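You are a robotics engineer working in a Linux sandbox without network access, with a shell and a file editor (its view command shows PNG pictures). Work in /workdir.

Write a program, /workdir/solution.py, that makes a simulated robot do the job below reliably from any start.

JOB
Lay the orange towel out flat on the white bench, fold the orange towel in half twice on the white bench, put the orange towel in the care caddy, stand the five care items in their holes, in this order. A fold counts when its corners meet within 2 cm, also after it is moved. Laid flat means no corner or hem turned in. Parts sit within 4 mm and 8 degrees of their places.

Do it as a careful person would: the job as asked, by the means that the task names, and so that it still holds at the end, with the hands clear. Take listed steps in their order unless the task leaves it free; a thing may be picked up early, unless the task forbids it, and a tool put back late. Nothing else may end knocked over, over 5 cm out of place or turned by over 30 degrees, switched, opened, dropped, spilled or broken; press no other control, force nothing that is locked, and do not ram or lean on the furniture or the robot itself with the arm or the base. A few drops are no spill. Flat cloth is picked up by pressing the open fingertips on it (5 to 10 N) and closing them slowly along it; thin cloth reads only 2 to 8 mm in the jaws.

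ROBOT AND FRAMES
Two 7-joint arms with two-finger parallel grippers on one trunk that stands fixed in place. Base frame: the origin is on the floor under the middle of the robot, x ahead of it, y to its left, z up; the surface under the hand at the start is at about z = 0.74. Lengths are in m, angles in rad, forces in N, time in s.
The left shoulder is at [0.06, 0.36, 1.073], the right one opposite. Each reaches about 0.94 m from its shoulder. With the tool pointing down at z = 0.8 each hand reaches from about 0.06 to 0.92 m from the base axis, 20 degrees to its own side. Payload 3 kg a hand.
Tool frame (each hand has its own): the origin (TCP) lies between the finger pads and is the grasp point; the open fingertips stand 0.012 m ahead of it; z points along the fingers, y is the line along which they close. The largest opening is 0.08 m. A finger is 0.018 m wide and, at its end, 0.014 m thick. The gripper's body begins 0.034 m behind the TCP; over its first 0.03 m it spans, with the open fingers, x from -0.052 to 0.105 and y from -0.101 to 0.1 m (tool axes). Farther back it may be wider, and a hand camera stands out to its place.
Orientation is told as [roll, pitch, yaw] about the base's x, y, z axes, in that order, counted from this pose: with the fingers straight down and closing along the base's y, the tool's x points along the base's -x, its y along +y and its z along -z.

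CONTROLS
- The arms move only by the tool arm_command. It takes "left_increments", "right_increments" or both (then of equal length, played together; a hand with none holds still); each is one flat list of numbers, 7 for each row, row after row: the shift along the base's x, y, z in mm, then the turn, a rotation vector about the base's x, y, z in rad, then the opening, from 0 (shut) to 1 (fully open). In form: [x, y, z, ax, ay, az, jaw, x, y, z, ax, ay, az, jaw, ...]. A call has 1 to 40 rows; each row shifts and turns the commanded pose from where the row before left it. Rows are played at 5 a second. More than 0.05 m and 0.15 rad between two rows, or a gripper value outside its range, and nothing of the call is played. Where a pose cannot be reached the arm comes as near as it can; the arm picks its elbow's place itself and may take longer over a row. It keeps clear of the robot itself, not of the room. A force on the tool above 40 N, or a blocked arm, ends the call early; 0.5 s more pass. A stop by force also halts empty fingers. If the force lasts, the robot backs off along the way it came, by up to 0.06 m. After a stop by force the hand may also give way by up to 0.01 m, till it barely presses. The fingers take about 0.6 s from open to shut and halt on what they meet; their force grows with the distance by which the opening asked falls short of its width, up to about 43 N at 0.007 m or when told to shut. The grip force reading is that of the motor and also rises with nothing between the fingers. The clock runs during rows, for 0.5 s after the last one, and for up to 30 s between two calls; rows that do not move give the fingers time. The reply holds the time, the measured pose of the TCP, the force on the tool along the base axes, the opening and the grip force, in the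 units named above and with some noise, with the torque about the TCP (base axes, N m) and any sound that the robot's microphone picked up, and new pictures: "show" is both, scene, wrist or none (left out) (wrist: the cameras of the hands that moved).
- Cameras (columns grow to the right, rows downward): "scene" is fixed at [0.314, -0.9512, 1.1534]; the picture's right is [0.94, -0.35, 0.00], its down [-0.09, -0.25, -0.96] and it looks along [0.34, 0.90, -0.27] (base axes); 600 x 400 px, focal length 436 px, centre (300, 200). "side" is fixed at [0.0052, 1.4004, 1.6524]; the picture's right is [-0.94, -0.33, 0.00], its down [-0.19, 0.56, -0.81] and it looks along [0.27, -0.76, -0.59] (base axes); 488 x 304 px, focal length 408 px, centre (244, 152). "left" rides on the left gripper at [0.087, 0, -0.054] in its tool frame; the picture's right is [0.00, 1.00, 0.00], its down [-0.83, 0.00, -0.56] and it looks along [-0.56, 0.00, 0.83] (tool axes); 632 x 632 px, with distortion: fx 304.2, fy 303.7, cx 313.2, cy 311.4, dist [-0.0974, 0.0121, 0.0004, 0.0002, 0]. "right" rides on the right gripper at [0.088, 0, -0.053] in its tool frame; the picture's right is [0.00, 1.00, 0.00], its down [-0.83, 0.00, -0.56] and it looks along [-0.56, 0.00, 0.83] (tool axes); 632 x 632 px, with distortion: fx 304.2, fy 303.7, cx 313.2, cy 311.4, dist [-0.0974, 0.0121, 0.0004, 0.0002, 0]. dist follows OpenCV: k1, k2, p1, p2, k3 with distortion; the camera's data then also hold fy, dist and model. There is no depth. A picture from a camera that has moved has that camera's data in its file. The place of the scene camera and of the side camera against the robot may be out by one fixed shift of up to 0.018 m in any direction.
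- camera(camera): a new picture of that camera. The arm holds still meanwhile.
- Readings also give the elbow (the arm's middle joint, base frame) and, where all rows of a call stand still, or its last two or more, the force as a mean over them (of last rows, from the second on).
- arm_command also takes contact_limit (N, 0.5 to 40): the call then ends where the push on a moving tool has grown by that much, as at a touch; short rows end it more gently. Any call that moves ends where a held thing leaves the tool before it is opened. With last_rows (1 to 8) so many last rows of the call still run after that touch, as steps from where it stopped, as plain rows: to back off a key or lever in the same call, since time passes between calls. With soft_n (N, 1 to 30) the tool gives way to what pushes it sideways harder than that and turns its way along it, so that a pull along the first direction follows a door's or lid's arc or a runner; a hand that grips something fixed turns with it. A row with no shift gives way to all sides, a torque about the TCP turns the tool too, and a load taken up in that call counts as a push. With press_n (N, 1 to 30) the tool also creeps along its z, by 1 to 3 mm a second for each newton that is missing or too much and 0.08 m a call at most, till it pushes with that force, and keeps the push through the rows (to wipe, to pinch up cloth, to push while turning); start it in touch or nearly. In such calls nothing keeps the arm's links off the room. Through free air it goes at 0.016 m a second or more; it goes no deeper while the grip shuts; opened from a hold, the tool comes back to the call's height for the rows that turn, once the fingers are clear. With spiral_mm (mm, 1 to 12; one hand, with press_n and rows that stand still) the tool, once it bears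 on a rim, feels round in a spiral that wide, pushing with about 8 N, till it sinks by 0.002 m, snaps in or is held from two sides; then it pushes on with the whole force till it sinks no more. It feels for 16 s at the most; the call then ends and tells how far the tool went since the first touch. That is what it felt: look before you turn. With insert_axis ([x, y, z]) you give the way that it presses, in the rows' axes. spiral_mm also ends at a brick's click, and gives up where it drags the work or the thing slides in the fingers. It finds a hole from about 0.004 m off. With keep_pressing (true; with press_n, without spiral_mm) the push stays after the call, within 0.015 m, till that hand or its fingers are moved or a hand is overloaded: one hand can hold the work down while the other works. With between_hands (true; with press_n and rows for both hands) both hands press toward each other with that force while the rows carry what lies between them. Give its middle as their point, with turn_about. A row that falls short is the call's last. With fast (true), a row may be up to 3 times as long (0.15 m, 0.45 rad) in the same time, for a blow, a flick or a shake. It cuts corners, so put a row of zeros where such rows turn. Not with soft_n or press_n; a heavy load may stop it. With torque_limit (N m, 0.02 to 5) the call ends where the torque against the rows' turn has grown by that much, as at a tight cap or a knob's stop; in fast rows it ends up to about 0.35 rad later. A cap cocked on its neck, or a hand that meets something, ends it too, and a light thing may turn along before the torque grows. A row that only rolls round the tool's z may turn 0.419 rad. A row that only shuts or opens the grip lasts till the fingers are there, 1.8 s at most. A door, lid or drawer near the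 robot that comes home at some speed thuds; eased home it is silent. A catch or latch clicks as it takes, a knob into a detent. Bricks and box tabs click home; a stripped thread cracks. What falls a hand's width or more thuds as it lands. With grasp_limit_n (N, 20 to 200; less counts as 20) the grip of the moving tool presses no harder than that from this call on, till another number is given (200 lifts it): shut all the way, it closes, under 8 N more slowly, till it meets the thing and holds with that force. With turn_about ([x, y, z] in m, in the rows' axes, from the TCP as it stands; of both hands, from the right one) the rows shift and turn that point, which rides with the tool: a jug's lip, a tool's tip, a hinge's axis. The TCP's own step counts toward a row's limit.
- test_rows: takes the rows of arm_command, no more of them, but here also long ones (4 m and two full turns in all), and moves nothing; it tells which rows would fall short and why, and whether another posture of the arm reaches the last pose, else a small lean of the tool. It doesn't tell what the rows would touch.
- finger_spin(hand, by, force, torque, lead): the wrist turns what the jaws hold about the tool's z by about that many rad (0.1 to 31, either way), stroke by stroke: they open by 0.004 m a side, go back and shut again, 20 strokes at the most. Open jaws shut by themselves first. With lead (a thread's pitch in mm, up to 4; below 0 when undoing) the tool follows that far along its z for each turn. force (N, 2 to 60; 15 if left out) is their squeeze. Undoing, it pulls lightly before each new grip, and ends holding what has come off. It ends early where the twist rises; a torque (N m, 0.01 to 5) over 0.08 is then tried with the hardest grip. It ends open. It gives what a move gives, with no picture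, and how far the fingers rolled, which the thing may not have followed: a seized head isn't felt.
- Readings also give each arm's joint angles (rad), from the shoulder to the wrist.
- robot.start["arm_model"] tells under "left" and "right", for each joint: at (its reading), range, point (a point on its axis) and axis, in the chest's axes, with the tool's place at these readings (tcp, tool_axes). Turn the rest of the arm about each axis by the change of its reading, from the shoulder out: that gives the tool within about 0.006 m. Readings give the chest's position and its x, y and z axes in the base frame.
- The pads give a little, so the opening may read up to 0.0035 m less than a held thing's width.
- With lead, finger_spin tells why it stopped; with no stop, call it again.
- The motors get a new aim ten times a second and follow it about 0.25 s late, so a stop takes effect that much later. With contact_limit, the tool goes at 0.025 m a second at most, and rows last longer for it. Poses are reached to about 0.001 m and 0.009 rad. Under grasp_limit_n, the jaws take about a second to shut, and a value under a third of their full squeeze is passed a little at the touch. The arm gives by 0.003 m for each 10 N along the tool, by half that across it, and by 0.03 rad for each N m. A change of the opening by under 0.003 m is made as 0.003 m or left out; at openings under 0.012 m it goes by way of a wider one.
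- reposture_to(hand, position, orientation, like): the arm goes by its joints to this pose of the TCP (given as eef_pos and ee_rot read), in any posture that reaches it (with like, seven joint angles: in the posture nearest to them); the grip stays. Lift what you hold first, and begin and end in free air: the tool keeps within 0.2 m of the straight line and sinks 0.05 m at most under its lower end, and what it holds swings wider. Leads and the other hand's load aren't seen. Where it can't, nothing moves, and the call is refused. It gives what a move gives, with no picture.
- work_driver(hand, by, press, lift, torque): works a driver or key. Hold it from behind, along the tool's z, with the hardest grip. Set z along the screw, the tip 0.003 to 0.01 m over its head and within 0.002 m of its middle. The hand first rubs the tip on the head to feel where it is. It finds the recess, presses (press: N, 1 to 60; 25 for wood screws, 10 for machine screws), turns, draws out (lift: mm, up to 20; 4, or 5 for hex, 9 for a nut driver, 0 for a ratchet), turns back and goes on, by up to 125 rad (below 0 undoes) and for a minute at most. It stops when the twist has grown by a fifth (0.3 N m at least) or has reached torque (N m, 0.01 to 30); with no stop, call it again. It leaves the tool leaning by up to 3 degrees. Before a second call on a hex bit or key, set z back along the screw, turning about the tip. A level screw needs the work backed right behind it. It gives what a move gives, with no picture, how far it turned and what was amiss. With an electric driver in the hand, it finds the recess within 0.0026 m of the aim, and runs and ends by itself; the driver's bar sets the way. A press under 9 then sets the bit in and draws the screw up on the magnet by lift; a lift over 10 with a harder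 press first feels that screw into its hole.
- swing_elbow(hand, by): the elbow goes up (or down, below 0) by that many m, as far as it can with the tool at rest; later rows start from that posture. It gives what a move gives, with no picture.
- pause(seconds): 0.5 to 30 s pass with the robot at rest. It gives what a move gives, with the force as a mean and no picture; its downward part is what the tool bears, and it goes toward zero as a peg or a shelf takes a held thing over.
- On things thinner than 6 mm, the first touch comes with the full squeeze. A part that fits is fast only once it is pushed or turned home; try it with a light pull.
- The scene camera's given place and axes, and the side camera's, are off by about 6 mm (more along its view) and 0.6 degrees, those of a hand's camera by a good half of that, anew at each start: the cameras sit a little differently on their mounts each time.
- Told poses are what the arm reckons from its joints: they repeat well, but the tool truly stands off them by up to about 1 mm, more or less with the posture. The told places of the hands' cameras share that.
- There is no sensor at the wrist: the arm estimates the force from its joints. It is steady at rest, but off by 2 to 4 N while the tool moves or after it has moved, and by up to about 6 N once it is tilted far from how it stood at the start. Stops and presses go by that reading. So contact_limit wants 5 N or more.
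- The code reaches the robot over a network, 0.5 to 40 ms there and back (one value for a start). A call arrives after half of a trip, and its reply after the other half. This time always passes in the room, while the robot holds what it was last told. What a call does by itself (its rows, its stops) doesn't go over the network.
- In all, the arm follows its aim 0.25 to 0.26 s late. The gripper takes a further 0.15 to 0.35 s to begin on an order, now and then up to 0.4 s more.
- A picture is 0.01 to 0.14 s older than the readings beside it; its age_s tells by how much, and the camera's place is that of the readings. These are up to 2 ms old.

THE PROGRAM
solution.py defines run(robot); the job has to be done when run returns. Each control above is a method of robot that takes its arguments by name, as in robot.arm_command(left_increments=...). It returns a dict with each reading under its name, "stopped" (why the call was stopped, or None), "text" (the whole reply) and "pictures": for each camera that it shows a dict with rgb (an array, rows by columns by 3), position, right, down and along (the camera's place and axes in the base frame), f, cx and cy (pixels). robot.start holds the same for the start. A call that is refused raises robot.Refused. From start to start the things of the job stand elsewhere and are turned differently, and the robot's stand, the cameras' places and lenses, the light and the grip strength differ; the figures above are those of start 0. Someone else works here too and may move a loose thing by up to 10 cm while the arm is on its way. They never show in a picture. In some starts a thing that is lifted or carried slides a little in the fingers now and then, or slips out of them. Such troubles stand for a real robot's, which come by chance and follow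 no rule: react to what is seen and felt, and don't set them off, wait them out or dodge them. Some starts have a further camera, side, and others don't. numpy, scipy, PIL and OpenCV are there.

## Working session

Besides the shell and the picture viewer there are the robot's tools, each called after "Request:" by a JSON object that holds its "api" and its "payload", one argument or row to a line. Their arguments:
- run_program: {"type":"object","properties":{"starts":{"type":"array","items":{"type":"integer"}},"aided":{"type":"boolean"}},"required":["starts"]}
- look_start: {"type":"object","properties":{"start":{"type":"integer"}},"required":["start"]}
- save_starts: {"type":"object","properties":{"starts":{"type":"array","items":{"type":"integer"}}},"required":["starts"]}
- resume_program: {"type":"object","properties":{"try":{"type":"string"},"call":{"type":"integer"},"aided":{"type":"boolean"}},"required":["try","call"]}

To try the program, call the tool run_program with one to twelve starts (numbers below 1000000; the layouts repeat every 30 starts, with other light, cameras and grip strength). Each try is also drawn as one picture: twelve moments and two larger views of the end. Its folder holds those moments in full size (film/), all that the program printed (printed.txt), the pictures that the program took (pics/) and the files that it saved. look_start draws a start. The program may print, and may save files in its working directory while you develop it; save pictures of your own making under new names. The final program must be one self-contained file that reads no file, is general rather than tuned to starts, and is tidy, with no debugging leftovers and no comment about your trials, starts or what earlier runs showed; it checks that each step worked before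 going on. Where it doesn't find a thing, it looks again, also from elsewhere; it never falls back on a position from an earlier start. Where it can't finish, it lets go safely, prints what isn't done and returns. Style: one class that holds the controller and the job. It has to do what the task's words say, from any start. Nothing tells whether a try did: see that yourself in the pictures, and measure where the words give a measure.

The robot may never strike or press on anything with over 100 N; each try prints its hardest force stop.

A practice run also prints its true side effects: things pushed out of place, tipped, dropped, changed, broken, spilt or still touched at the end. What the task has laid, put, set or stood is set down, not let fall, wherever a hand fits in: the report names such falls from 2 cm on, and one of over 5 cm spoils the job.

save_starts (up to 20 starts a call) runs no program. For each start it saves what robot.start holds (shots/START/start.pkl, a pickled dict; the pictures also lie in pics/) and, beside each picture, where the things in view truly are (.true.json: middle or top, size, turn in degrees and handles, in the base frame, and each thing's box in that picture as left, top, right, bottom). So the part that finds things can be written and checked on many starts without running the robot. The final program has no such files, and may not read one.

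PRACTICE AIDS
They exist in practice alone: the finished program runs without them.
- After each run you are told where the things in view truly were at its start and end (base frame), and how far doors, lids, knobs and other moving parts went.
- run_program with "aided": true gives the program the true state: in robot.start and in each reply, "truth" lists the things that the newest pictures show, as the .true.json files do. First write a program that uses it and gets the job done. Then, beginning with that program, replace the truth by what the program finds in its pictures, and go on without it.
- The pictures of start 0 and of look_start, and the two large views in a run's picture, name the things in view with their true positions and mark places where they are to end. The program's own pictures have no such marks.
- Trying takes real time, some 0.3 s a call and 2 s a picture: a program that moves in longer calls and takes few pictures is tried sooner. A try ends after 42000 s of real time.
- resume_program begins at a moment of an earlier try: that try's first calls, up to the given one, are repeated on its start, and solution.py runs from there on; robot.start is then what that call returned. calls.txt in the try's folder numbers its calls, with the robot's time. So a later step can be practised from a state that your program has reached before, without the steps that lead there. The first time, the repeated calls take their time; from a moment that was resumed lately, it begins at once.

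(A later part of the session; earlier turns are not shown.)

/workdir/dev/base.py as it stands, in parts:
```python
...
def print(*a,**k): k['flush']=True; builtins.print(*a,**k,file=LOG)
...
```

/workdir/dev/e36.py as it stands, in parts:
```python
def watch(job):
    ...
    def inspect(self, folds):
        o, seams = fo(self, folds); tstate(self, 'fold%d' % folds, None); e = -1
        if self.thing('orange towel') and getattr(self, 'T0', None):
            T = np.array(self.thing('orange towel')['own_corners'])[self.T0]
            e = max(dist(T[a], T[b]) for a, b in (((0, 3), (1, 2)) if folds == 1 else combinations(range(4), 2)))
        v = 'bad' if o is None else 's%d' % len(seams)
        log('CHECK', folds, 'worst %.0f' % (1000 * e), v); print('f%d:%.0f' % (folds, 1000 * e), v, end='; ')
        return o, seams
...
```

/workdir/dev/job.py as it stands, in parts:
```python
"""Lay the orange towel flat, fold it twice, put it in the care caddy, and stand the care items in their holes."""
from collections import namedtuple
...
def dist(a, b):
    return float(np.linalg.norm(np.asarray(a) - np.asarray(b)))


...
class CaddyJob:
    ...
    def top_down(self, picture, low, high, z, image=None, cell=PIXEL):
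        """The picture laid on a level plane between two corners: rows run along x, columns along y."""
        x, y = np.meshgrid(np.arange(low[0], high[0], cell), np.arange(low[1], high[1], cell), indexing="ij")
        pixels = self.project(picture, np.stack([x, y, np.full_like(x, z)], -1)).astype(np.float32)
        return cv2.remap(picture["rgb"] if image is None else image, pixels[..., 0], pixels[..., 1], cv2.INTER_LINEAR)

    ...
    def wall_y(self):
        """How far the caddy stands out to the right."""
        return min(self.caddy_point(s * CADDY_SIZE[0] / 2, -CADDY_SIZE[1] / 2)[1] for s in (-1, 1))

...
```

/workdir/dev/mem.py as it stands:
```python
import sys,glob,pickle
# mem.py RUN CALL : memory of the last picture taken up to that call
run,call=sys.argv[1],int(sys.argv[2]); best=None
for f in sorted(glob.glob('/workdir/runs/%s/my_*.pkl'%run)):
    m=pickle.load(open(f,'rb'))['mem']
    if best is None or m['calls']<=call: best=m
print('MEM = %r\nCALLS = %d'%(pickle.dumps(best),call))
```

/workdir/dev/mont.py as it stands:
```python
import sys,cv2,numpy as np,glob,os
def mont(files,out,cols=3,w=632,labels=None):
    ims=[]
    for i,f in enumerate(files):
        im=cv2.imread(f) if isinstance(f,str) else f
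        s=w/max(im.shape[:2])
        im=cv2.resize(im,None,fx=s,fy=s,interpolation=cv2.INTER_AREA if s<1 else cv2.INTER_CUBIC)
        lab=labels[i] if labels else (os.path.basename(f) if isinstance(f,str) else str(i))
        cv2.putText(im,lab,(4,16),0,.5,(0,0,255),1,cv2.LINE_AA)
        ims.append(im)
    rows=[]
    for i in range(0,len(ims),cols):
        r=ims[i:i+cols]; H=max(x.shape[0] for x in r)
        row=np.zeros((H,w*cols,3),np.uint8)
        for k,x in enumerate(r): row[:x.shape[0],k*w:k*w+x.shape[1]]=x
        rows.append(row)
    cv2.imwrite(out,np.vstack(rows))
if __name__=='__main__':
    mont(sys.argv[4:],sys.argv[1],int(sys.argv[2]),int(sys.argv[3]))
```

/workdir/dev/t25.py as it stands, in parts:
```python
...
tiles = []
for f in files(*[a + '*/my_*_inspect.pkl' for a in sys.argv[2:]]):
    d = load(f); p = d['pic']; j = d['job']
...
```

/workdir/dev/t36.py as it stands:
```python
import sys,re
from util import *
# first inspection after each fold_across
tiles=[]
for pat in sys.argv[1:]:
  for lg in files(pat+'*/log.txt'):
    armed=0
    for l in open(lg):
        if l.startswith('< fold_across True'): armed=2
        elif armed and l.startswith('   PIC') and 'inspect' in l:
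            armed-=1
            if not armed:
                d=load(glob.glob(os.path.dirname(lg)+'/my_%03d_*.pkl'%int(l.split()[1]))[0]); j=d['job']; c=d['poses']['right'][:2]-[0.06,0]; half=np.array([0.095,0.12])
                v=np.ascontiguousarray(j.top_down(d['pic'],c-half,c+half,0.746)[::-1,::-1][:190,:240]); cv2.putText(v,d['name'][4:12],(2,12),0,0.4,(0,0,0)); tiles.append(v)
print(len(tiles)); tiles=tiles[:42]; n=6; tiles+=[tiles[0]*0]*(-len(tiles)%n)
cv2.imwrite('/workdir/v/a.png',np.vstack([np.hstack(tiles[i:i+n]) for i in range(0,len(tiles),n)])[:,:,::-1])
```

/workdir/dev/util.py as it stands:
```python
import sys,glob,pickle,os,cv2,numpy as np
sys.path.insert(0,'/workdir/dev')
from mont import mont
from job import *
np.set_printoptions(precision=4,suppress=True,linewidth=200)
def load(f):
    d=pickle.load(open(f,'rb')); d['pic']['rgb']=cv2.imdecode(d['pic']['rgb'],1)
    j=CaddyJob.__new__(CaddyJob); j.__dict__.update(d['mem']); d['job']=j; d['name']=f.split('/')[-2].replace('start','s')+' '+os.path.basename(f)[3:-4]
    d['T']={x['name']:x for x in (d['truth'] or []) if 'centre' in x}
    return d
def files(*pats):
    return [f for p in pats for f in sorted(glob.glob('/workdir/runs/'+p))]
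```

```bash
cd /workdir/dev; python3 t36.py 069; for s in 524 526 528 531; do echo == $s; grep "^STATE\|^> brush" ../runs/069_start$s/log.txt | grep -v "0.0040 0.0040" | sed 's/out .*z \[/z [/; s/ w .*//' | cut -c1-130; done
```

```text
14
== 524
STATE flat L [-288  -20    4]=289 R [-282  -27  -14]=284 in [  25 -397   -4]=398 z [ 4  0 14  0]
STATE fold1 L [-6 -8 -2]=10 R [-16 -13 -13]=24 in [ -13 -398    0]=398 z [ 0  0 13  2]
> brush [ 0.518 -0.396] [ 0.561 -0.441] 0.0065 0.0065 
> brush [ 0.515 -0.093] [ 0.558 -0.048] 0.0065 0.0065 
STATE fold2 L [-6 -8 -2]=10 R [-19  -2  11]=22 in [-18 -19  16]=31 z [ 0 16  5  2]
> brush [ 0.423 -0.239] [ 0.568 -0.075] 0.0115 0.0145 
STATE fold2 L [-12  -4  -2]=13 R [-1  6 11]=13 in [ 11 -15  11]=22 z [ 0 11  0  2]
STATE flat L [-289    5    0]=289 R [-292   -5    0]=292 in [  -1 -397    0]=397 z [0 0 0 0]
STATE fold1 L [-7  2  0]=7 R [-4 -1 -1]=4 in [   5 -398    1]=398 z [0 1 2 0]
> brush [ 0.517 -0.393] [ 0.561 -0.436] 0.0065 0.0065 
> brush [ 0.514 -0.09 ] [ 0.556 -0.045] 0.0065 0.0065 
STATE fold2 L [-7  2  0]=7 R [ -6 -15  26]=31 in [ -1 -16  33]=37 z [ 0 33  7  0]
> brush [ 0.569 -0.097] [ 0.407 -0.079] 0.0115 0.0145 
STATE fold2 L [-4  1 -1]=4 R [-20  -4   6]=21 in [-29   0  10]=31 z [ 0 10  4  1]
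> brush [ 0.415 -0.111] [ 0.562 -0.064] 0.0115 0.0145 
STATE fold2 L [-4  1 -1]=4 R [-6 -5  3]=8 in [-15  -1   6]=16 z [0 6 3 1]
> brush [ 0.567 -0.147] [ 0.404 -0.075] 0.0115 0.0145 
STATE fold2 L [-5  1 -1]=5 R [-23   4   8]=25 in [-31   9  11]=34 z [ 0 11  3  1]
> brush [ 0.42  -0.121] [ 0.571 -0.065] 0.0115 0.0145 
STATE end L [-4  1 -1]=4 R [-19   2   6]=20 in [-27   7  10]=30 z [ 0 10  4  1]
== 526
STATE flat L [-297  -11    4]=297 R [-288   -5    0]=288 in [   9 -388   -4]=388 z [4 0 0 0]
STATE fold1 L [-20 -17  -1]=26 R [-4 -2 -4]=6 in [  12 -379    4]=379 z [0 4 8 1]
> brush [ 0.512 -0.548] [ 0.553 -0.594] 0.0065 0.0065 
> brush [ 0.513 -0.247] [ 0.556 -0.202] 0.0065 0.0065 
STATE fold2 L [-19 -17   0]=25 R [ 1 -5  1]=5 in [16 10  6]=20 z [0 6 5 0]
> brush [ 0.535 -0.317] [ 0.404 -0.226] 0.0115 0.0145 
STATE fold2 L [-19 -17   0]=25 R [-9  2  2]=9 in [ 6 18  7]=20 z [0 7 5 0]
> brush [ 0.513 -0.274] [ 0.555 -0.227] 0.0115 0.0115 
STATE fold2 L [-15 -18  14]=27 R [-2 -1 -2]=3 in [  5  20 -18]=27 z [23  5  7  9]
STATE end L [-16 -18  13]=27 R [-2 -1 -2]=3 in [  6  20 -17]=27 z [22  5  7  9]
== 528
STATE flat L [-290   14   -8]=290 R [-281   11  -17]=282 in [ -16 -392    0]=392 z [ 2  2 19 10]
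STATE fold1 L [  4   7 -12]=14 R [ 30  -1 -13]=33 in [  -1 -394    8]=394 z [ 0  8 21 12]
> brush [ 0.513 -0.346] [ 0.554 -0.392] 0.0065 0.0065 
> brush [ 0.51  -0.046] [ 0.552 -0.001] 0.0065 0.0065 
STATE fold2 L [  2   7 -10]=12 R [19 -8 13]=24 in [-2 -8 15]=17 z [ 0 15  2 10]
> brush [ 0.518 -0.113] [ 0.405 -0.028] 0.0115 0.0145 
STATE fold2 L [  2   7 -10]=12 R [11 -5 11]=16 in [-9 -5 12]=16 z [ 0 12  1 10]
> brush [ 0.513 -0.076] [ 0.554 -0.03 ] 0.0115 0.0115 
STATE fold2 L [ 1  7 10]=12 R [-10  20  -8]=24 in [-12   1 -11]=16 z [15  4 12  5]
STATE end L [-2  8  6]=10 R [-11  19  -6]=23 in [-9 -1 -7]=11 z [11  4 10  5]
== 531
STATE flat L [-297    1    6]=297 R [-291    3    9]=291 in [   0 -390    3]=390 z [6 9 0 0]
STATE fold1 L [-4  2 -1]=5 R [-6 -3  0]=7 in [  -4 -395    0]=395 z [0 0 0 1]
> brush [ 0.512 -0.398] [ 0.554 -0.443] 0.0065 0.0065 
> brush [ 0.511 -0.096] [ 0.554 -0.052] 0.0065 0.0065 
STATE fold2 L [-4  2 -2]=5 R [-5  1  0]=5 in [-12  -3  16]=20 z [ 0 16 16  2]
> brush [ 0.537 -0.17 ] [ 0.404 -0.075] 0.0115 0.0145 
STATE fold2 L [-5  2 -2]=6 R [-26  15  -1]=30 in [-31  13  12]=36 z [ 0 12 13  2]
> brush [ 0.535 -0.208] [ 0.547 -0.057] 0.0115 0.0145 
STATE fold2 L [-5  2 -2]=6 R [-26  15  -1]=30 in [-31  13  12]=36 z [ 0 12 13  2]
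> brush [ 0.534 -0.204] [ 0.548 -0.057] 0.0115 0.0145 
STATE fold2 L [-5  2 -2]=6 R [-26  15  -1]=30 in [-31  13  12]=36 z [ 0 12 13  2]
> brush [ 0.533 -0.203] [ 0.547 -0.057] 0.0115 0.0145 
STATE flat L [-290   20    4]=291 R [-289   16   15]=290 in [ -15 -392   11]=392 z [ 4 15  0  0]
STATE fold1 L [-7  6  2]=9 R [-5  1  0]=5 in [   1 -398   -2]=398 z [2 0 0 0]
> brush [ 0.514 -0.394] [ 0.556 -0.44 ] 0.0065 0.0065 
> brush [ 0.512 -0.091] [ 0.554 -0.046] 0.0065 0.0065 
STATE fold2 L [-8  5  1]=9 R [-17 -12  18]=28 in [-12 -15  27]=33 z [ 1 28 10  0]
> brush [ 0.434 -0.138] [ 0.412 -0.071] 0.0115 0.0145 
STATE fold2 L [-8  6  1]=10 R [-18  -9  18]=27 in [-13 -12  27]=32 z [ 1 28 10  0]
> brush [ 0.432 -0.118] [ 0.412 -0.056] 0.0115 0.0145 
STATE fold2 L [-7  6  1]=9 R [-17  -7  17]=25 in [-13 -10  26]=31 z [ 1 27 10  0]
> brush [ 0.51  -0.118] [ 0.559 -0.079] 0.0115 0.0115 
STATE fold2 L [2 1 2]=3 R [-4 -1 -1]=4 in [ -5  -2 -12]=13 z [16  4  5 14]
STATE end L [1 0 2]=2 R [-3 -1 -1]=3 in [ -4  -1 -12]=13 z [16  4  5 14]
```

View /workdir/v/a.png

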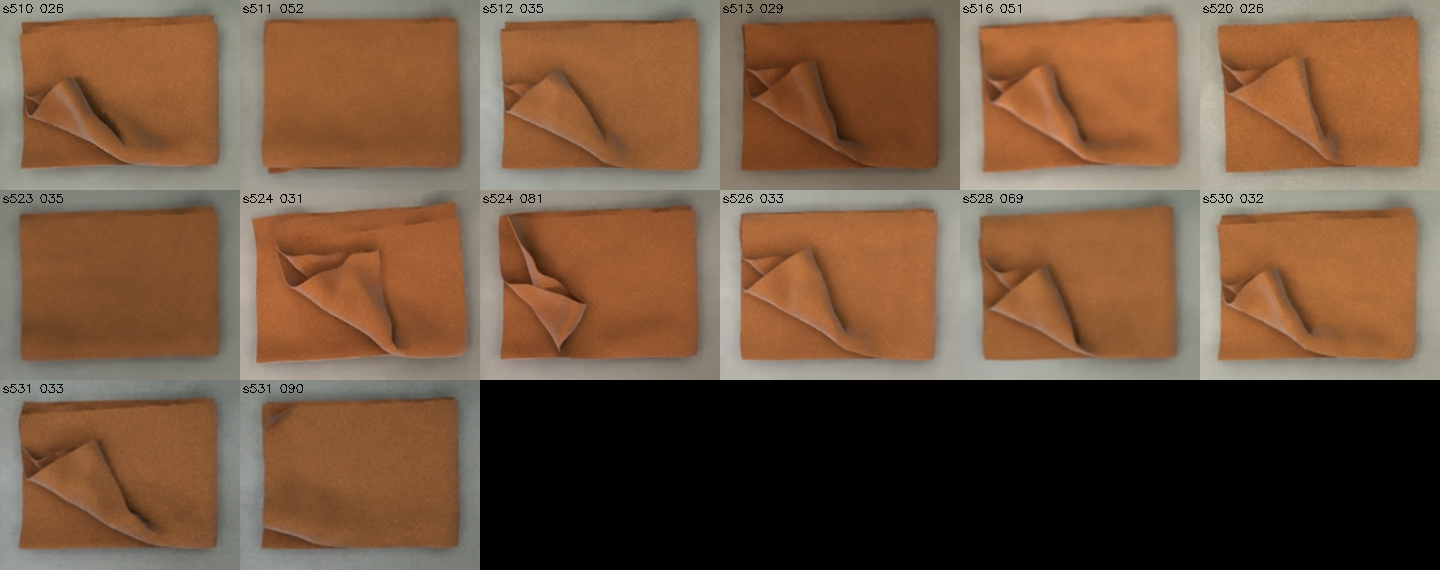

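```bash
cd /workdir/dev; cat > t37.py <<'E'
import sys
from util import *
# close-ups of the own corners in each inspection: KIND RUNS
tiles = []
for f in files(*[a + '*/my_*_inspect.pkl' for a in sys.argv[2:]]):
    d = load(f); p = d['pic']; j = d['job']
    if abs(d['poses']['right'][2] - 1.01) > 0.02: continue
    T = np.array(d['T']['orange towel']['own_corners'])
    kind = 2 if np.ptp(T[:, 1]) > 0.2 else 6 if T[:, 1].mean() > j.wall_y() else 4
    if kind != int(sys.argv[1]): continue
    for G in ([T[T[:,1]>T[:,1].mean()], T[T[:,1]<T[:,1].mean()]] if kind == 2 else [T]):
        c = G[:, :2].mean(0); low = c - 0.05
        v = np.ascontiguousarray(j.top_down(p, low, c + 0.05, 0.74 + 0.0015 * kind, cell=0.0005)[:200,:200][::-1, ::-1])
        e = max(dist(a, b) for a, b in combinations(G, 2))
        for q in G: cv2.circle(v, tuple((199 - (q[:2] - low)[::-1] / 0.0005).round().astype(int).tolist()), 2, (0, 0, 255), -1)
        cv2.putText(v, d['name'][5:12] + ' %.0f z%.0f' % (1000 * e, 1000 * np.ptp(G[:, 2])), (2, 12), 0, 0.45, (255, 0, 0) if e > 0.019 else (0, 0, 0)); tiles.append(v)
n = 7; print(len(tiles)); tiles = tiles[:35]; tiles += [tiles[0] * 0] * (-len(tiles) % n)
cv2.imwrite('/workdir/v/a.png', np.vstack([np.hstack(tiles[i:i + n]) for i in range(0, len(tiles), n)])[:, :, ::-1])
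E
python3 t37.py 2 069
```

```text
28
```

View /workdir/v/a.png

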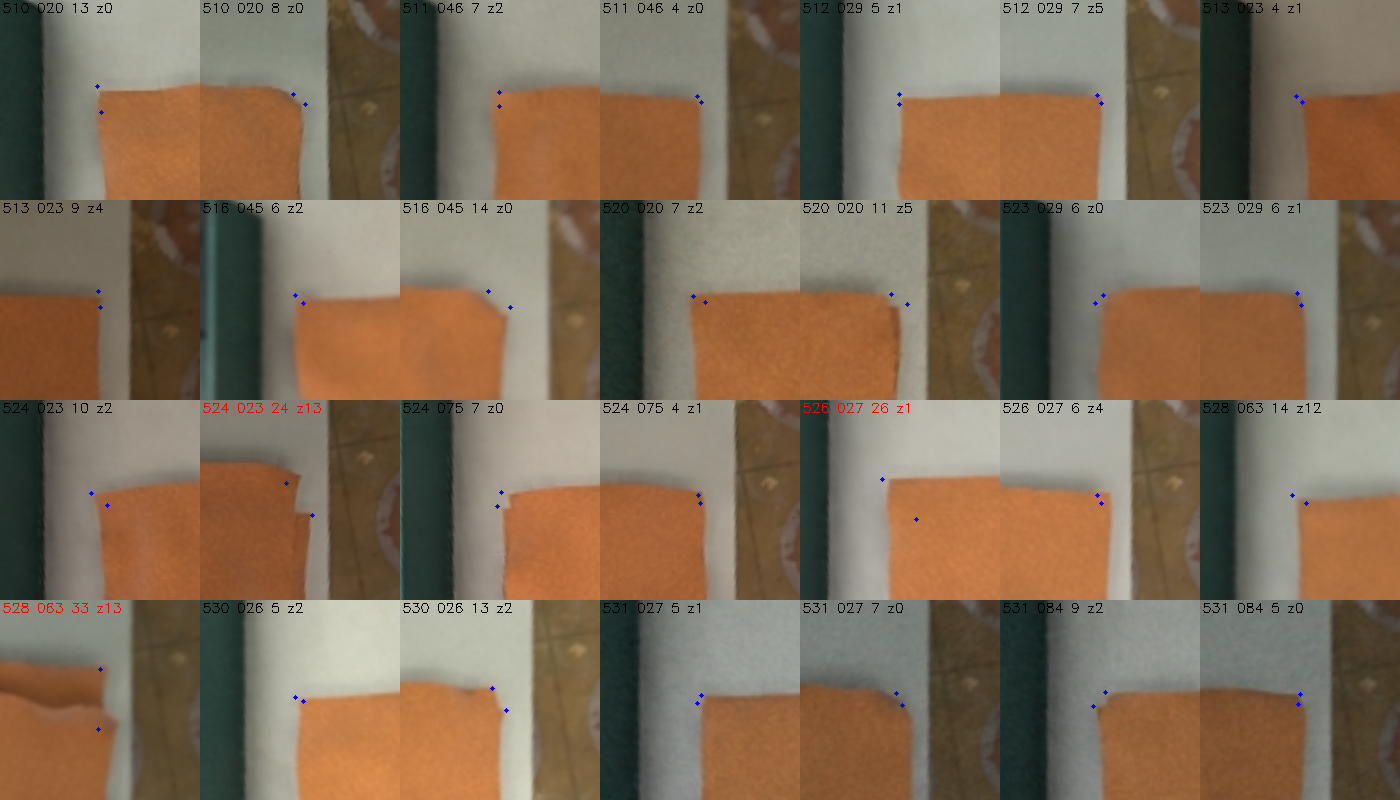

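```bash
cd /workdir/dev; ls; wc -l p[0-9]_*.py; cat build.sh; cat p0_head.py
```

```text
base.py
build.sh
crop.py
e1.py
e10.py
e11.py
e12.py
e13.py
e14.py
e15.py
e16.py
e17.py
e18.py
e19.py
e2.py
e20.py
e21.py
e22.py
e23.py
e24.py
e25.py
e26.py
e27.py
e28.py
e3.py
e30.py
e31.py
e32.py
e33.py
e34.py
e35.py
e36.py
e4.py
e5.py
e6.py
e7.py
e8.py
e9.py
flow.sh
hooks.py
job.py
kin.py
last.sh
lg.py
lr.sh
mem.py
mont.py
old_p1_v1.txt
old_p2_v1.txt
old_p2_v2.txt
old_p2_v3.txt
old_p2_v4.txt
old_p2_v5.txt
old_p3_v1.txt
old_p3_v2.txt
old_p3_v3.txt
old_p5_v1.txt
old_p5_v2.txt
p0_head.py
p1_motion.py
p2_towel.py
p3_fold.py
p5_items.py
p9_tail.py
pin.py
rel.py
rl.sh
seq.py
show.py
spk.py
sub.py
t1.py
t10.py
t11.py
t12.py
t13.py
t14.py
t15.py
t16.py
t17.py
t18.py
t19.py
t2.py
t20.py
t21.py
t22.py
t23.py
t24.py
t25.py
t26.py
t27.py
t28.py
t29.py
t3.py
t30.py
t31.py
t32.py
t33.py
t34.py
t36.py
t37.py
t4.py
t5.py
t6.py
t7.py
t8.py
t9.py
util.py
vis.py
watch.txt
  111 p0_head.py
  284 p1_motion.py
  474 p2_towel.py
  219 p3_fold.py
  367 p5_items.py
   30 p9_tail.py
 1485 total
#!/bin/bash
# build.sh [experiment.py|-] [RUN CALL]  |  build.sh final
cd /workdir/dev
cat p[0-9]_*.py > job.py
if [ "$1" = final ]; then cp job.py ../solution.py; else
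  cat job.py hooks.py > ../solution.py
  if [ -n "$1" -a "$1" != - ]; then cat $1 >> ../solution.py; fi
  if [ -n "$2" ]; then python3 mem.py $2 $3 >> ../solution.py; fi
fi
python3 -m py_compile ../solution.py && echo built; date
"""Lay the orange towel flat, fold it twice, put it in the care caddy, and stand the care items in their holes."""
from collections import namedtuple
from contextlib import suppress
from itertools import combinations, permutations, product

import cv2
import numpy as np
from scipy.ndimage import gaussian_filter1d
from scipy.spatial.distance import cdist
from scipy.spatial.transform import Rotation

HANDS = ("left", "right")
OTHER = {"left": "right", "right": "left"}
SIDE = {"left": 1.0, "right": -1.0}
DOWN = np.diag([-1.0, 1.0, -1.0])       # tool axes with the fingers straight down
OPEN = 0.08                             # widest opening of the jaws
TIP = 0.012                             # fingertips ahead of the TCP
GIVE = 0.0003                           # how far the arm gives along the tool for each newton
BENCH_Z, BOARD_Z = 0.74, 0.748
CAMERA = np.array([0.087, 0.0, -0.054])  # a hand camera's place in its tool's axes
PIXEL = 0.001                           # cell of the top-down maps

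TOWEL_LONG, TOWEL_SHORT = 0.392, 0.288
LAYER = 0.0015                          # thickness of the cloth
OVERHANG = 0.022                        # a folded end juts this far over the bench's edge to be taken by its faces
FROM_CORNER, FROM_HEM = 0.017, 0.004    # a corner is pinched this far along its hem and this far inside it
FLAP = 0.018                            # so much of the cloth then stands between the fingers
PINCH_GAP = 0.036                       # opening of the jaws as they come down on cloth
HEM_SPAN, DIAGONAL_SPAN = 0.355, 0.438  # from hand to hand, with a long hem or a diagonal stretched between them
ELBOW_ROOM = 0.39                       # nearer to its shoulder than this, an arm is too folded to press gently

CADDY_SIZE = (0.316, 0.236)
CADDY_HEIGHT = 0.036
FLOOR_Z, RACK_Z = 0.744, 0.767          # the caddy's floor and the top of its rack
RACK_ALONG = (0.095, 0.155)             # near and far side of the rack, from the caddy's middle
HOLE_ALONG = 0.125

# parts: (from, to, width) up from the foot; grip: TCP under the top; hole: its place across the caddy and its width;
# mark: height of the telltale patch; low, high: that patch's log(red / green), log(blue / green) and log(brightness)
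Item = namedtuple("Item", "name square parts grip hole mark low high")
ITEMS = (
    Item("green solution bottle", False, ((0, 0.062, 0.036), (0.075, 0.092, 0.0185)), 0.005, (0.0877, 0.038),
         0.085, (-1.3, -0.3, -1.4), (-0.36, -0.03, 0.4)),
    Item("mini whitener bottle", False, ((0, 0.054, 0.027), (0.064, 0.08, 0.018)), 0.004, (0.0391, 0.0289),
         0.073, (-0.8, 0.26, -0.8), (-0.19, 0.75, 0.6)),
    Item("cedar block", True, ((0, 0.055, 0.032),), 0.006, (-0.0891, 0.0341),
         0.054, (0.25, -0.24, -0.45), (0.62, -0.03, 0.4)),
    Item("suede eraser", True, ((0.012, 0.05, 0.023), (0, 0.062, 0.022)), 0.008, (-0.0403, 0.0248),
         0.06, (0.015, -0.2, -0.2), (0.11, -0.095, 0.7)),
    Item("round dauber brush", False, ((0, 0.052, 0.0165), (0.058, 0.068, 0.021), (0.068, 0.085, 0.017)), 0.014,
         (-0.0007, 0.0189), 0.079, (-0.2, -0.3, -5.0), (0.3, 0.3, -1.15)),
)
BRUSH = ITEMS[-1]
WOOD = (0.11, -0.56, -1.1), (0.33, -0.2, 0.4)     # colour range of the brush's handle


def unit(v):
    v = np.asarray(v, float)
    return v / max(np.linalg.norm(v), 1e-9)


def dist(a, b):
    return float(np.linalg.norm(np.asarray(a) - np.asarray(b)))


def cross(a, b):
    return a[..., 0] * b[..., 1] - a[..., 1] * b[..., 0]


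def perp(v):
    return np.array([-v[1], v[0]])


def heading(v):
    return float(np.arctan2(v[1], v[0]))


def toward(angle):
    return np.array([np.cos(angle), np.sin(angle)])


def wrap(angle, period=2 * np.pi):
    return (angle + period / 2) % period - period / 2


def pose(xy, z, yaw=0.0, lean=(0.0, 0.0)):
    """A tool pose: place, the way the fingers lean (a level vector, its length in rad) and yaw."""
    return np.array([xy[0], xy[1], z, lean[0], lean[1], yaw], float)


def tilted(xy, z, yaw, tilt):
    """A pose turned about the line that the jaws close on; a positive tilt lowers the camera."""
    return pose(xy, z, yaw, tilt * toward(yaw))


def axes_of(p):
    return (Rotation.from_rotvec([p[4], -p[3], 0]) * Rotation.from_rotvec([0, 0, p[5]])).as_matrix() @ DOWN


class CaddyJob:
    def __init__(self, robot):
        self.robot = robot
        self.state = dict(robot.start)
        self.jaw = {h: min(self.width(h), OPEN) for h in HANDS}
        self.shoulder = {h: np.add(self.state["chest position"], robot.start["arm_model"][h]["point"][1])
                         for h in HANDS}
        self.mount = {h: np.zeros(3) for h in HANDS}    # true less told place of a hand camera, in its own axes
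        self.twist = {h: 0.0 for h in HANDS}            # yaw of a hand less the heading of the hem that it holds
        self.near_x = self.right_y = None               # edges of the bench
        self.caddy = None
```

```bash
cd /workdir/dev; cat p1_motion.py
```

```text
    # ------------------------------------------------------------------ moving

    def call(self, control, **arguments):
        reply = getattr(self.robot, control)(**arguments)
        self.state.update(reply)
        return reply

    def width(self, hand):
        return self.state[hand + "_gripper_width"]

    def azimuth(self, hand, xy):
        return heading(np.asarray(xy[:2]) - self.shoulder[hand][:2])

    def middle_yaw(self, hand, xy):
        """The yaw at which the last joint stands in the middle of its range."""
        return self.azimuth(hand, xy) - SIDE[hand] * np.pi / 4

    def here(self, hand):
        place = np.array(self.state[hand + "_eef_pos"], float)
        axes = Rotation.from_euler("xyz", self.state[hand + "_ee_rot"]).as_matrix() @ DOWN
        lean = unit(axes[:2, 2]) * np.arccos(np.clip(-axes[2, 2], -1, 1))
        upright = Rotation.from_rotvec([-lean[1], lean[0], 0]).as_matrix() @ axes
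        middle = self.middle_yaw(hand, place)
        return pose(place, place[2], middle + wrap(heading(-upright[:2, 0]) - middle), lean)

    def yaw_for(self, hand, xy, closing, like=None):
        """The yaw that closes the jaws along a line: of the two, the one nearer to `like`."""
        like = self.azimuth(hand, xy) if like is None else like
        return like + wrap(heading(closing) - np.pi / 2 - like, np.pi)

    def allowed_yaw(self, hand, xy, yaw):
        middle = self.middle_yaw(hand, xy)
        return float(np.clip(yaw, middle - 2.5, middle + 2.5))

    def stretch(self, hand, xy, z, lean=0.0):
        """Distance from shoulder to wrist with the fingers leaning outward by that angle."""
        out = dist(xy[:2], self.shoulder[hand][:2]) - 0.207 * np.sin(lean) - 0.088 * np.cos(lean)
        up = z - self.shoulder[hand][2] + 0.207 * np.cos(lean) - 0.088 * np.sin(lean)
        return float(np.hypot(out, up))

    def reaches(self, hand, xy):
        """Whether the hand can stand upright on the bench there."""
        return 0.215 < self.stretch(hand, xy, BENCH_Z + TIP) < 0.708

    def aloft(self, hand, xy, z, yaw, lean=0.0):
        """A pose in the air, leaning as far as the reach needs."""
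        limit = 0.675 if z > BENCH_Z + 0.06 else 0.708
        while lean < 0.7 and self.stretch(hand, xy, z, lean) > limit:
            lean += 0.02
        while lean > -0.5 and self.stretch(hand, xy, z, lean) < 0.225:
            lean -= 0.02
        return pose(xy, z, self.allowed_yaw(hand, xy, yaw), lean * toward(self.azimuth(hand, xy)))

    def play(self, rows, **options):
        """Plays rows for one or both hands; False if a call was stopped."""
        for hand in rows:
            rows[hand] = [[*row[:6], min(row[6] / OPEN, 1.0)] for row in rows[hand]]
        for first in range(0, len(next(iter(rows.values()))), 40):
            lists = {h + "_increments": [float(v) for row in rows[h][first:first + 40] for v in row] for h in rows}
            if self.call("arm_command", **lists, **options)["stopped"]:
                return False
        return True

    def move(self, paths, step=0.045, rest=0, **options):
        """Takes hands through equally many poses each, in step; True if they all arrived."""
        rows = {h: [] for h in paths}
        at = {h: self.here(h) for h in paths}
        for goals in zip(*paths.values()):
            legs = {h: goal - at[h] for h, goal in zip(paths, goals)}
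            count = max(max(np.linalg.norm(d[:3]) / step, (np.linalg.norm(d[3:5]) + abs(d[5])) / 0.14)
                        for d in legs.values())
            count = max(int(np.ceil(count)), 1)
            for h, leg in legs.items():
                for _ in range(count):
                    before, at[h] = at[h], at[h] + leg / count
                    turn = Rotation.from_matrix(axes_of(at[h]) @ axes_of(before).T).as_rotvec()
                    rows[h].append([*(1000 * leg[:3] / count), *turn, self.jaw[h]])
        for h in paths:
            rows[h] += [[0] * 6 + [self.jaw[h]]] * rest
        return self.play(rows, **options) and all(
            dist(self.here(h)[:3], at[h][:3]) < 0.01 and dist(self.here(h)[3:], at[h][3:]) < 0.1 for h in paths)

    def go(self, hand, *poses, **options):
        return self.move({hand: poses}, **options)

    def raised(self, hand, by):
        return self.here(hand) + [0, 0, by, 0, 0, 0]

    def travel(self, hand, goal, height=BENCH_Z + 0.18):
        """Up to a safe height, across, and down to the goal."""
        start = self.here(hand)
        over = max(height, min(start[2], goal[2]))
        poses = [goal]
        if dist(start[:2], goal[:2]) > 0.03:
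            poses = [np.r_[p[:2], over, p[3:]] for p in (start, goal) if p[2] < over - 0.005] + poses
        return self.go(hand, *poses)

    def set_jaws(self, hands, opening, rest=1):
        for hand in hands:
            self.jaw[hand] = opening
        self.play({hand: [[0] * 6 + [opening]] * (1 + rest) for hand in hands})

    def reposture(self, hand, goal, like):
        """Takes an empty hand to a pose by its joints, in the posture nearest to the given one."""
        with suppress(self.robot.Refused):
            self.call("reposture_to", hand=hand, position=goal[:3].tolist(), like=[float(angle) for angle in like],
                      orientation=Rotation.from_matrix(axes_of(goal) @ DOWN).as_euler("xyz").tolist())

    def station(self, hand, goal):
        """Takes an empty hand to a pose in free air; by its joints if the way is barred or the elbow has wandered off."""
        def unfold(at):
            azimuth = self.azimuth(hand, at)
            self.reposture(hand, at, [azimuth, -0.3, 0.0, 2.3, 0.0, 1.1, azimuth - at[5]])

        self.jaw[hand] = OPEN
        if not self.travel(hand, goal) and self.here(hand)[2] > BENCH_Z + 0.15:
            unfold(goal)
        joints = self.state[hand + "_joint angles"]
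        if abs(joints[2]) > 0.6 or joints[5] < 0:
            unfold(self.here(hand))

    def park(self, hand, far=False):
        """Takes a hand up and to its own side, out of the other's way."""
        goal = pose((0.42, -0.52 if hand == "right" else 0.66 if far else 0.3), 1.1)
        if dist(self.here(hand), goal) > 0.03:
            self.station(hand, goal)

    # ------------------------------------------------------------------ seeing

    def snap(self, hand):
        picture = dict(self.call("camera", camera=hand)["pictures"][hand])
        picture["axes"] = np.array([picture["right"], picture["down"], picture["along"]], float)
        picture["position"] = picture["position"] + self.mount[hand] @ picture["axes"]
        picture["lens"] = np.array([[picture["f"], 0, picture["cx"] - 0.5],
                                    [0, picture.get("fy", picture["f"]), picture["cy"] - 0.5], [0, 0, 1]])
        picture["dist"] = np.array(picture.get("dist", np.zeros(5)), float)
        return picture

    def look_down(self, hand, xy, height):
        """A picture from above, with the point in the middle of the part that the fingers leave free."""
        self.station(hand, pose((xy[0] + 0.06, xy[1]), BENCH_Z + height - 0.03, 0.0, (-0.3, 0.0)))
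        return self.snap(hand)

    @staticmethod
    def project(picture, points):
        """Pixels of points in the base frame; far outside the picture for those that it cannot show."""
        local = (np.asarray(points, float) - picture["position"]) @ picture["axes"].T
        depth = np.maximum(local[..., 2], 1e-3)
        x, y = local[..., 0] / depth, local[..., 1] / depth
        k1, k2, p1, p2, k3 = picture["dist"]
        r2 = np.minimum(x * x + y * y, 3.5)
        gain = 1 + r2 * (k1 + r2 * (k2 + r2 * k3))
        u = x * gain + 2 * p1 * x * y + p2 * (r2 + 2 * x * x)
        v = y * gain + 2 * p2 * x * y + p1 * (r2 + 2 * y * y)
        lens = picture["lens"]
        return np.stack([lens[0, 0] * u + lens[0, 2], lens[1, 1] * v + lens[1, 2]], -1)

    def pixels(self, picture, points):
        return np.clip(np.rint(self.project(picture, points)), 0, len(picture["rgb"]) - 1).astype(int)

    @staticmethod
    def sight_lines(picture, pixels):
        """Directions of pixels in the camera's axes, at unit depth."""
        flat = cv2.undistortPointsIter(np.array(pixels, float).reshape(-1, 1, 2), picture["lens"], picture["dist"],
                                       None, None, (cv2.TERM_CRITERIA_COUNT, 30, 0))[:, 0]
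        return np.c_[flat, np.ones(len(flat))]

    def top_down(self, picture, low, high, z, image=None, cell=PIXEL):
        """The picture laid on a level plane between two corners: rows run along x, columns along y."""
        x, y = np.meshgrid(np.arange(low[0], high[0], cell), np.arange(low[1], high[1], cell), indexing="ij")
        pixels = self.project(picture, np.stack([x, y, np.full_like(x, z)], -1)).astype(np.float32)
        return cv2.remap(picture["rgb"] if image is None else image, pixels[..., 0], pixels[..., 1], cv2.INTER_LINEAR)

    @staticmethod
    def balanced(picture):
        """The picture's colours as parts of the bench's white."""
        rgb = cv2.GaussianBlur(picture["rgb"], (0, 0), 0.8).astype(np.float32) + 3
        free = rgb[:380].reshape(-1, 3)
        return rgb / np.median(free[free.min(1) > np.percentile(free.min(1), 70)], axis=0)

    @staticmethod
    def largest(mask):
        count, labels, stats, _ = cv2.connectedComponentsWithStats(mask.astype(np.uint8))
        return labels == 1 + np.argmax(stats[1:, 4]) if count > 1 else np.zeros(mask.shape, bool)

    @staticmethod
    def opened(mask, size):
        disc = cv2.getStructuringElement(cv2.MORPH_ELLIPSE, (size, size))
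        return cv2.morphologyEx(mask.astype(np.uint8), cv2.MORPH_OPEN, disc) > 0

    @staticmethod
    def closed(mask, size):
        disc = cv2.getStructuringElement(cv2.MORPH_ELLIPSE, (size, size))
        return cv2.morphologyEx(mask.astype(np.uint8), cv2.MORPH_CLOSE, disc) > 0

    def calibrate(self, hand, picture):
        """Finds how the camera sits on its mount from where it shows the black pads of the open fingers."""
        value = cv2.GaussianBlur(picture["rgb"], (0, 0), 1).max(2).astype(float)
        pads = []
        for left in (110, 370):
            window = value[350:510, left:left + 160]
            dark, light = np.percentile(window, [5, 50])
            rows, columns = np.nonzero(self.largest(self.opened(window < 0.6 * dark + 0.4 * light, 5)))
            pads.append((left + columns.mean(), 350 + rows.mean(), len(rows)))
        pads = np.array(pads)
        lines = self.sight_lines(picture, pads[:, :2])
        spacing = lines[1, 0] - lines[0, 0]
        fill = pads[:, 2] / spacing ** 2 / (picture["f"] / 304.2) ** 2
        if np.abs(fill / 3400 - 1).max() > 0.1 or abs(lines[1, 1] - lines[0, 1]) > 0.02:
            return False
        self.mount[hand] = 0.094 * np.array([0.0, 0.417, 1.0]) - 0.094 * 0.945 / spacing * lines.mean(0)
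        return True

    def find_bench(self, picture):
        """The near and the right edge of the bench top."""
        low = np.array([0.1, -0.85])
        view = cv2.GaussianBlur(self.top_down(picture, low, (0.8, 0.0), BENCH_Z), (0, 0), 1.5).astype(float) + 1
        value = view.mean(2)
        tint = view / value[..., None]
        pale = (value > 0.8 * np.percentile(value, 85)) & (np.ptp(tint, axis=2) < 0.35)
        white, level = np.median(tint[pale], axis=0), np.median(value[pale])
        top = self.largest(self.opened((np.abs(tint - white).max(2) < 0.09) & (value > 0.62 * level), 15))
        across, along = top.sum(1) > 100, top.sum(0) > 100
        if not (across.any() and along.any()):
            return False
        self.near_x = low[0] + PIXEL * np.percentile(top[:, along].argmax(0), 30)
        self.right_y = low[1] + PIXEL * np.percentile(top[across].argmax(1), 30)
        return True

    def measure_edge(self):
        """The bench's right edge once more, from close by: things are taken there with little room to spare."""
        low = np.array([self.near_x + 0.2, self.right_y - 0.025])
        view = self.top_down(self.look_down("right", low + 0.025, 0.18), low, low + 0.05, BENCH_Z)
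        profile = gaussian_filter1d(np.median(view.min(2), axis=0), 1.0, order=1)
        if profile.max() > 5:
            self.right_y = low[1] + PIXEL * np.argmax(profile)

    def find_caddy(self, picture):
        """Middle and direction of the caddy, from the teal that the picture shows both at its foot and at its rim."""
        low, high = np.array([self.near_x, self.right_y]), (self.near_x + 0.7, self.right_y + 1.0)
        rgb = 150 * self.balanced(picture)
        teal = (rgb[..., 1] > 1.17 * rgb[..., 0]) & (rgb[..., 1] > 0.85 * rgb[..., 2]) & (rgb[..., 0] < 100)
        tray = self.closed(self.largest(self.opened(teal, 3)), 5) | self.opened(rgb.max(2) < 75, 3)
        tray[380:] = False
        tray = (255 * tray).astype(np.uint8)
        both = [self.top_down(picture, low, high, BENCH_Z + z, tray) > 127 for z in (0.0, CADDY_HEIGHT)]
        cells = np.argwhere(self.largest(self.opened(self.closed(both[0] & both[1], 9), 15)))
        if len(cells) < 100:
            return False
        middle, sides, angle = cv2.minAreaRect(cells.astype(np.float32))
        if np.abs(PIXEL * np.sort(sides)[::-1] - CADDY_SIZE).max() > 0.015:
            return False
        angle = wrap(np.radians(angle) + (0 if sides[0] > sides[1] else np.pi / 2), np.pi)
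        self.caddy = {"middle": low + PIXEL * np.array(middle), "along": toward(angle)}
        return True

    def caddy_point(self, along, across):
        return self.caddy["middle"] + along * self.caddy["along"] + across * perp(self.caddy["along"])

    def wall_y(self):
        """How far the caddy stands out to the right."""
        return min(self.caddy_point(s * CADDY_SIZE[0] / 2, -CADDY_SIZE[1] / 2)[1] for s in (-1, 1))

    def look_for_caddy(self):
        for dx, dy in ((0.2, 0.58), (0.25, 0.45), (0.15, 0.7), (0.3, 0.35)):
            if self.find_caddy(self.look_down("left", (self.near_x + dx, self.right_y + dy), 0.42)):
                return
        raise RuntimeError("the caddy was not found")

    def look_for_bench(self):
        if not any(self.find_bench(self.look_down("right", xy, 0.5)) for xy in ((0.5, -0.3), (0.42, -0.4), (0.55, -0.15))):
            raise RuntimeError("the bench was not found")

    def survey(self):
        """Calibrates both hand cameras over bare bench, and finds the bench and the caddy."""
        self.park("left")
        self.look_for_bench()
        for hand, across, look in (("right", 0.28, self.measure_edge), ("left", 0.6, self.look_for_caddy)):
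            for dx, dy in ((0.0, 0.0), (0.02, -0.07), (0.02, 0.07)):
                self.travel(hand, tilted((self.near_x + 0.36 + dx, self.right_y + across + dy), 0.9, 0.0, -0.15))
                if self.calibrate(hand, self.snap(hand)):
                    break
            look()
            self.park(hand)
```

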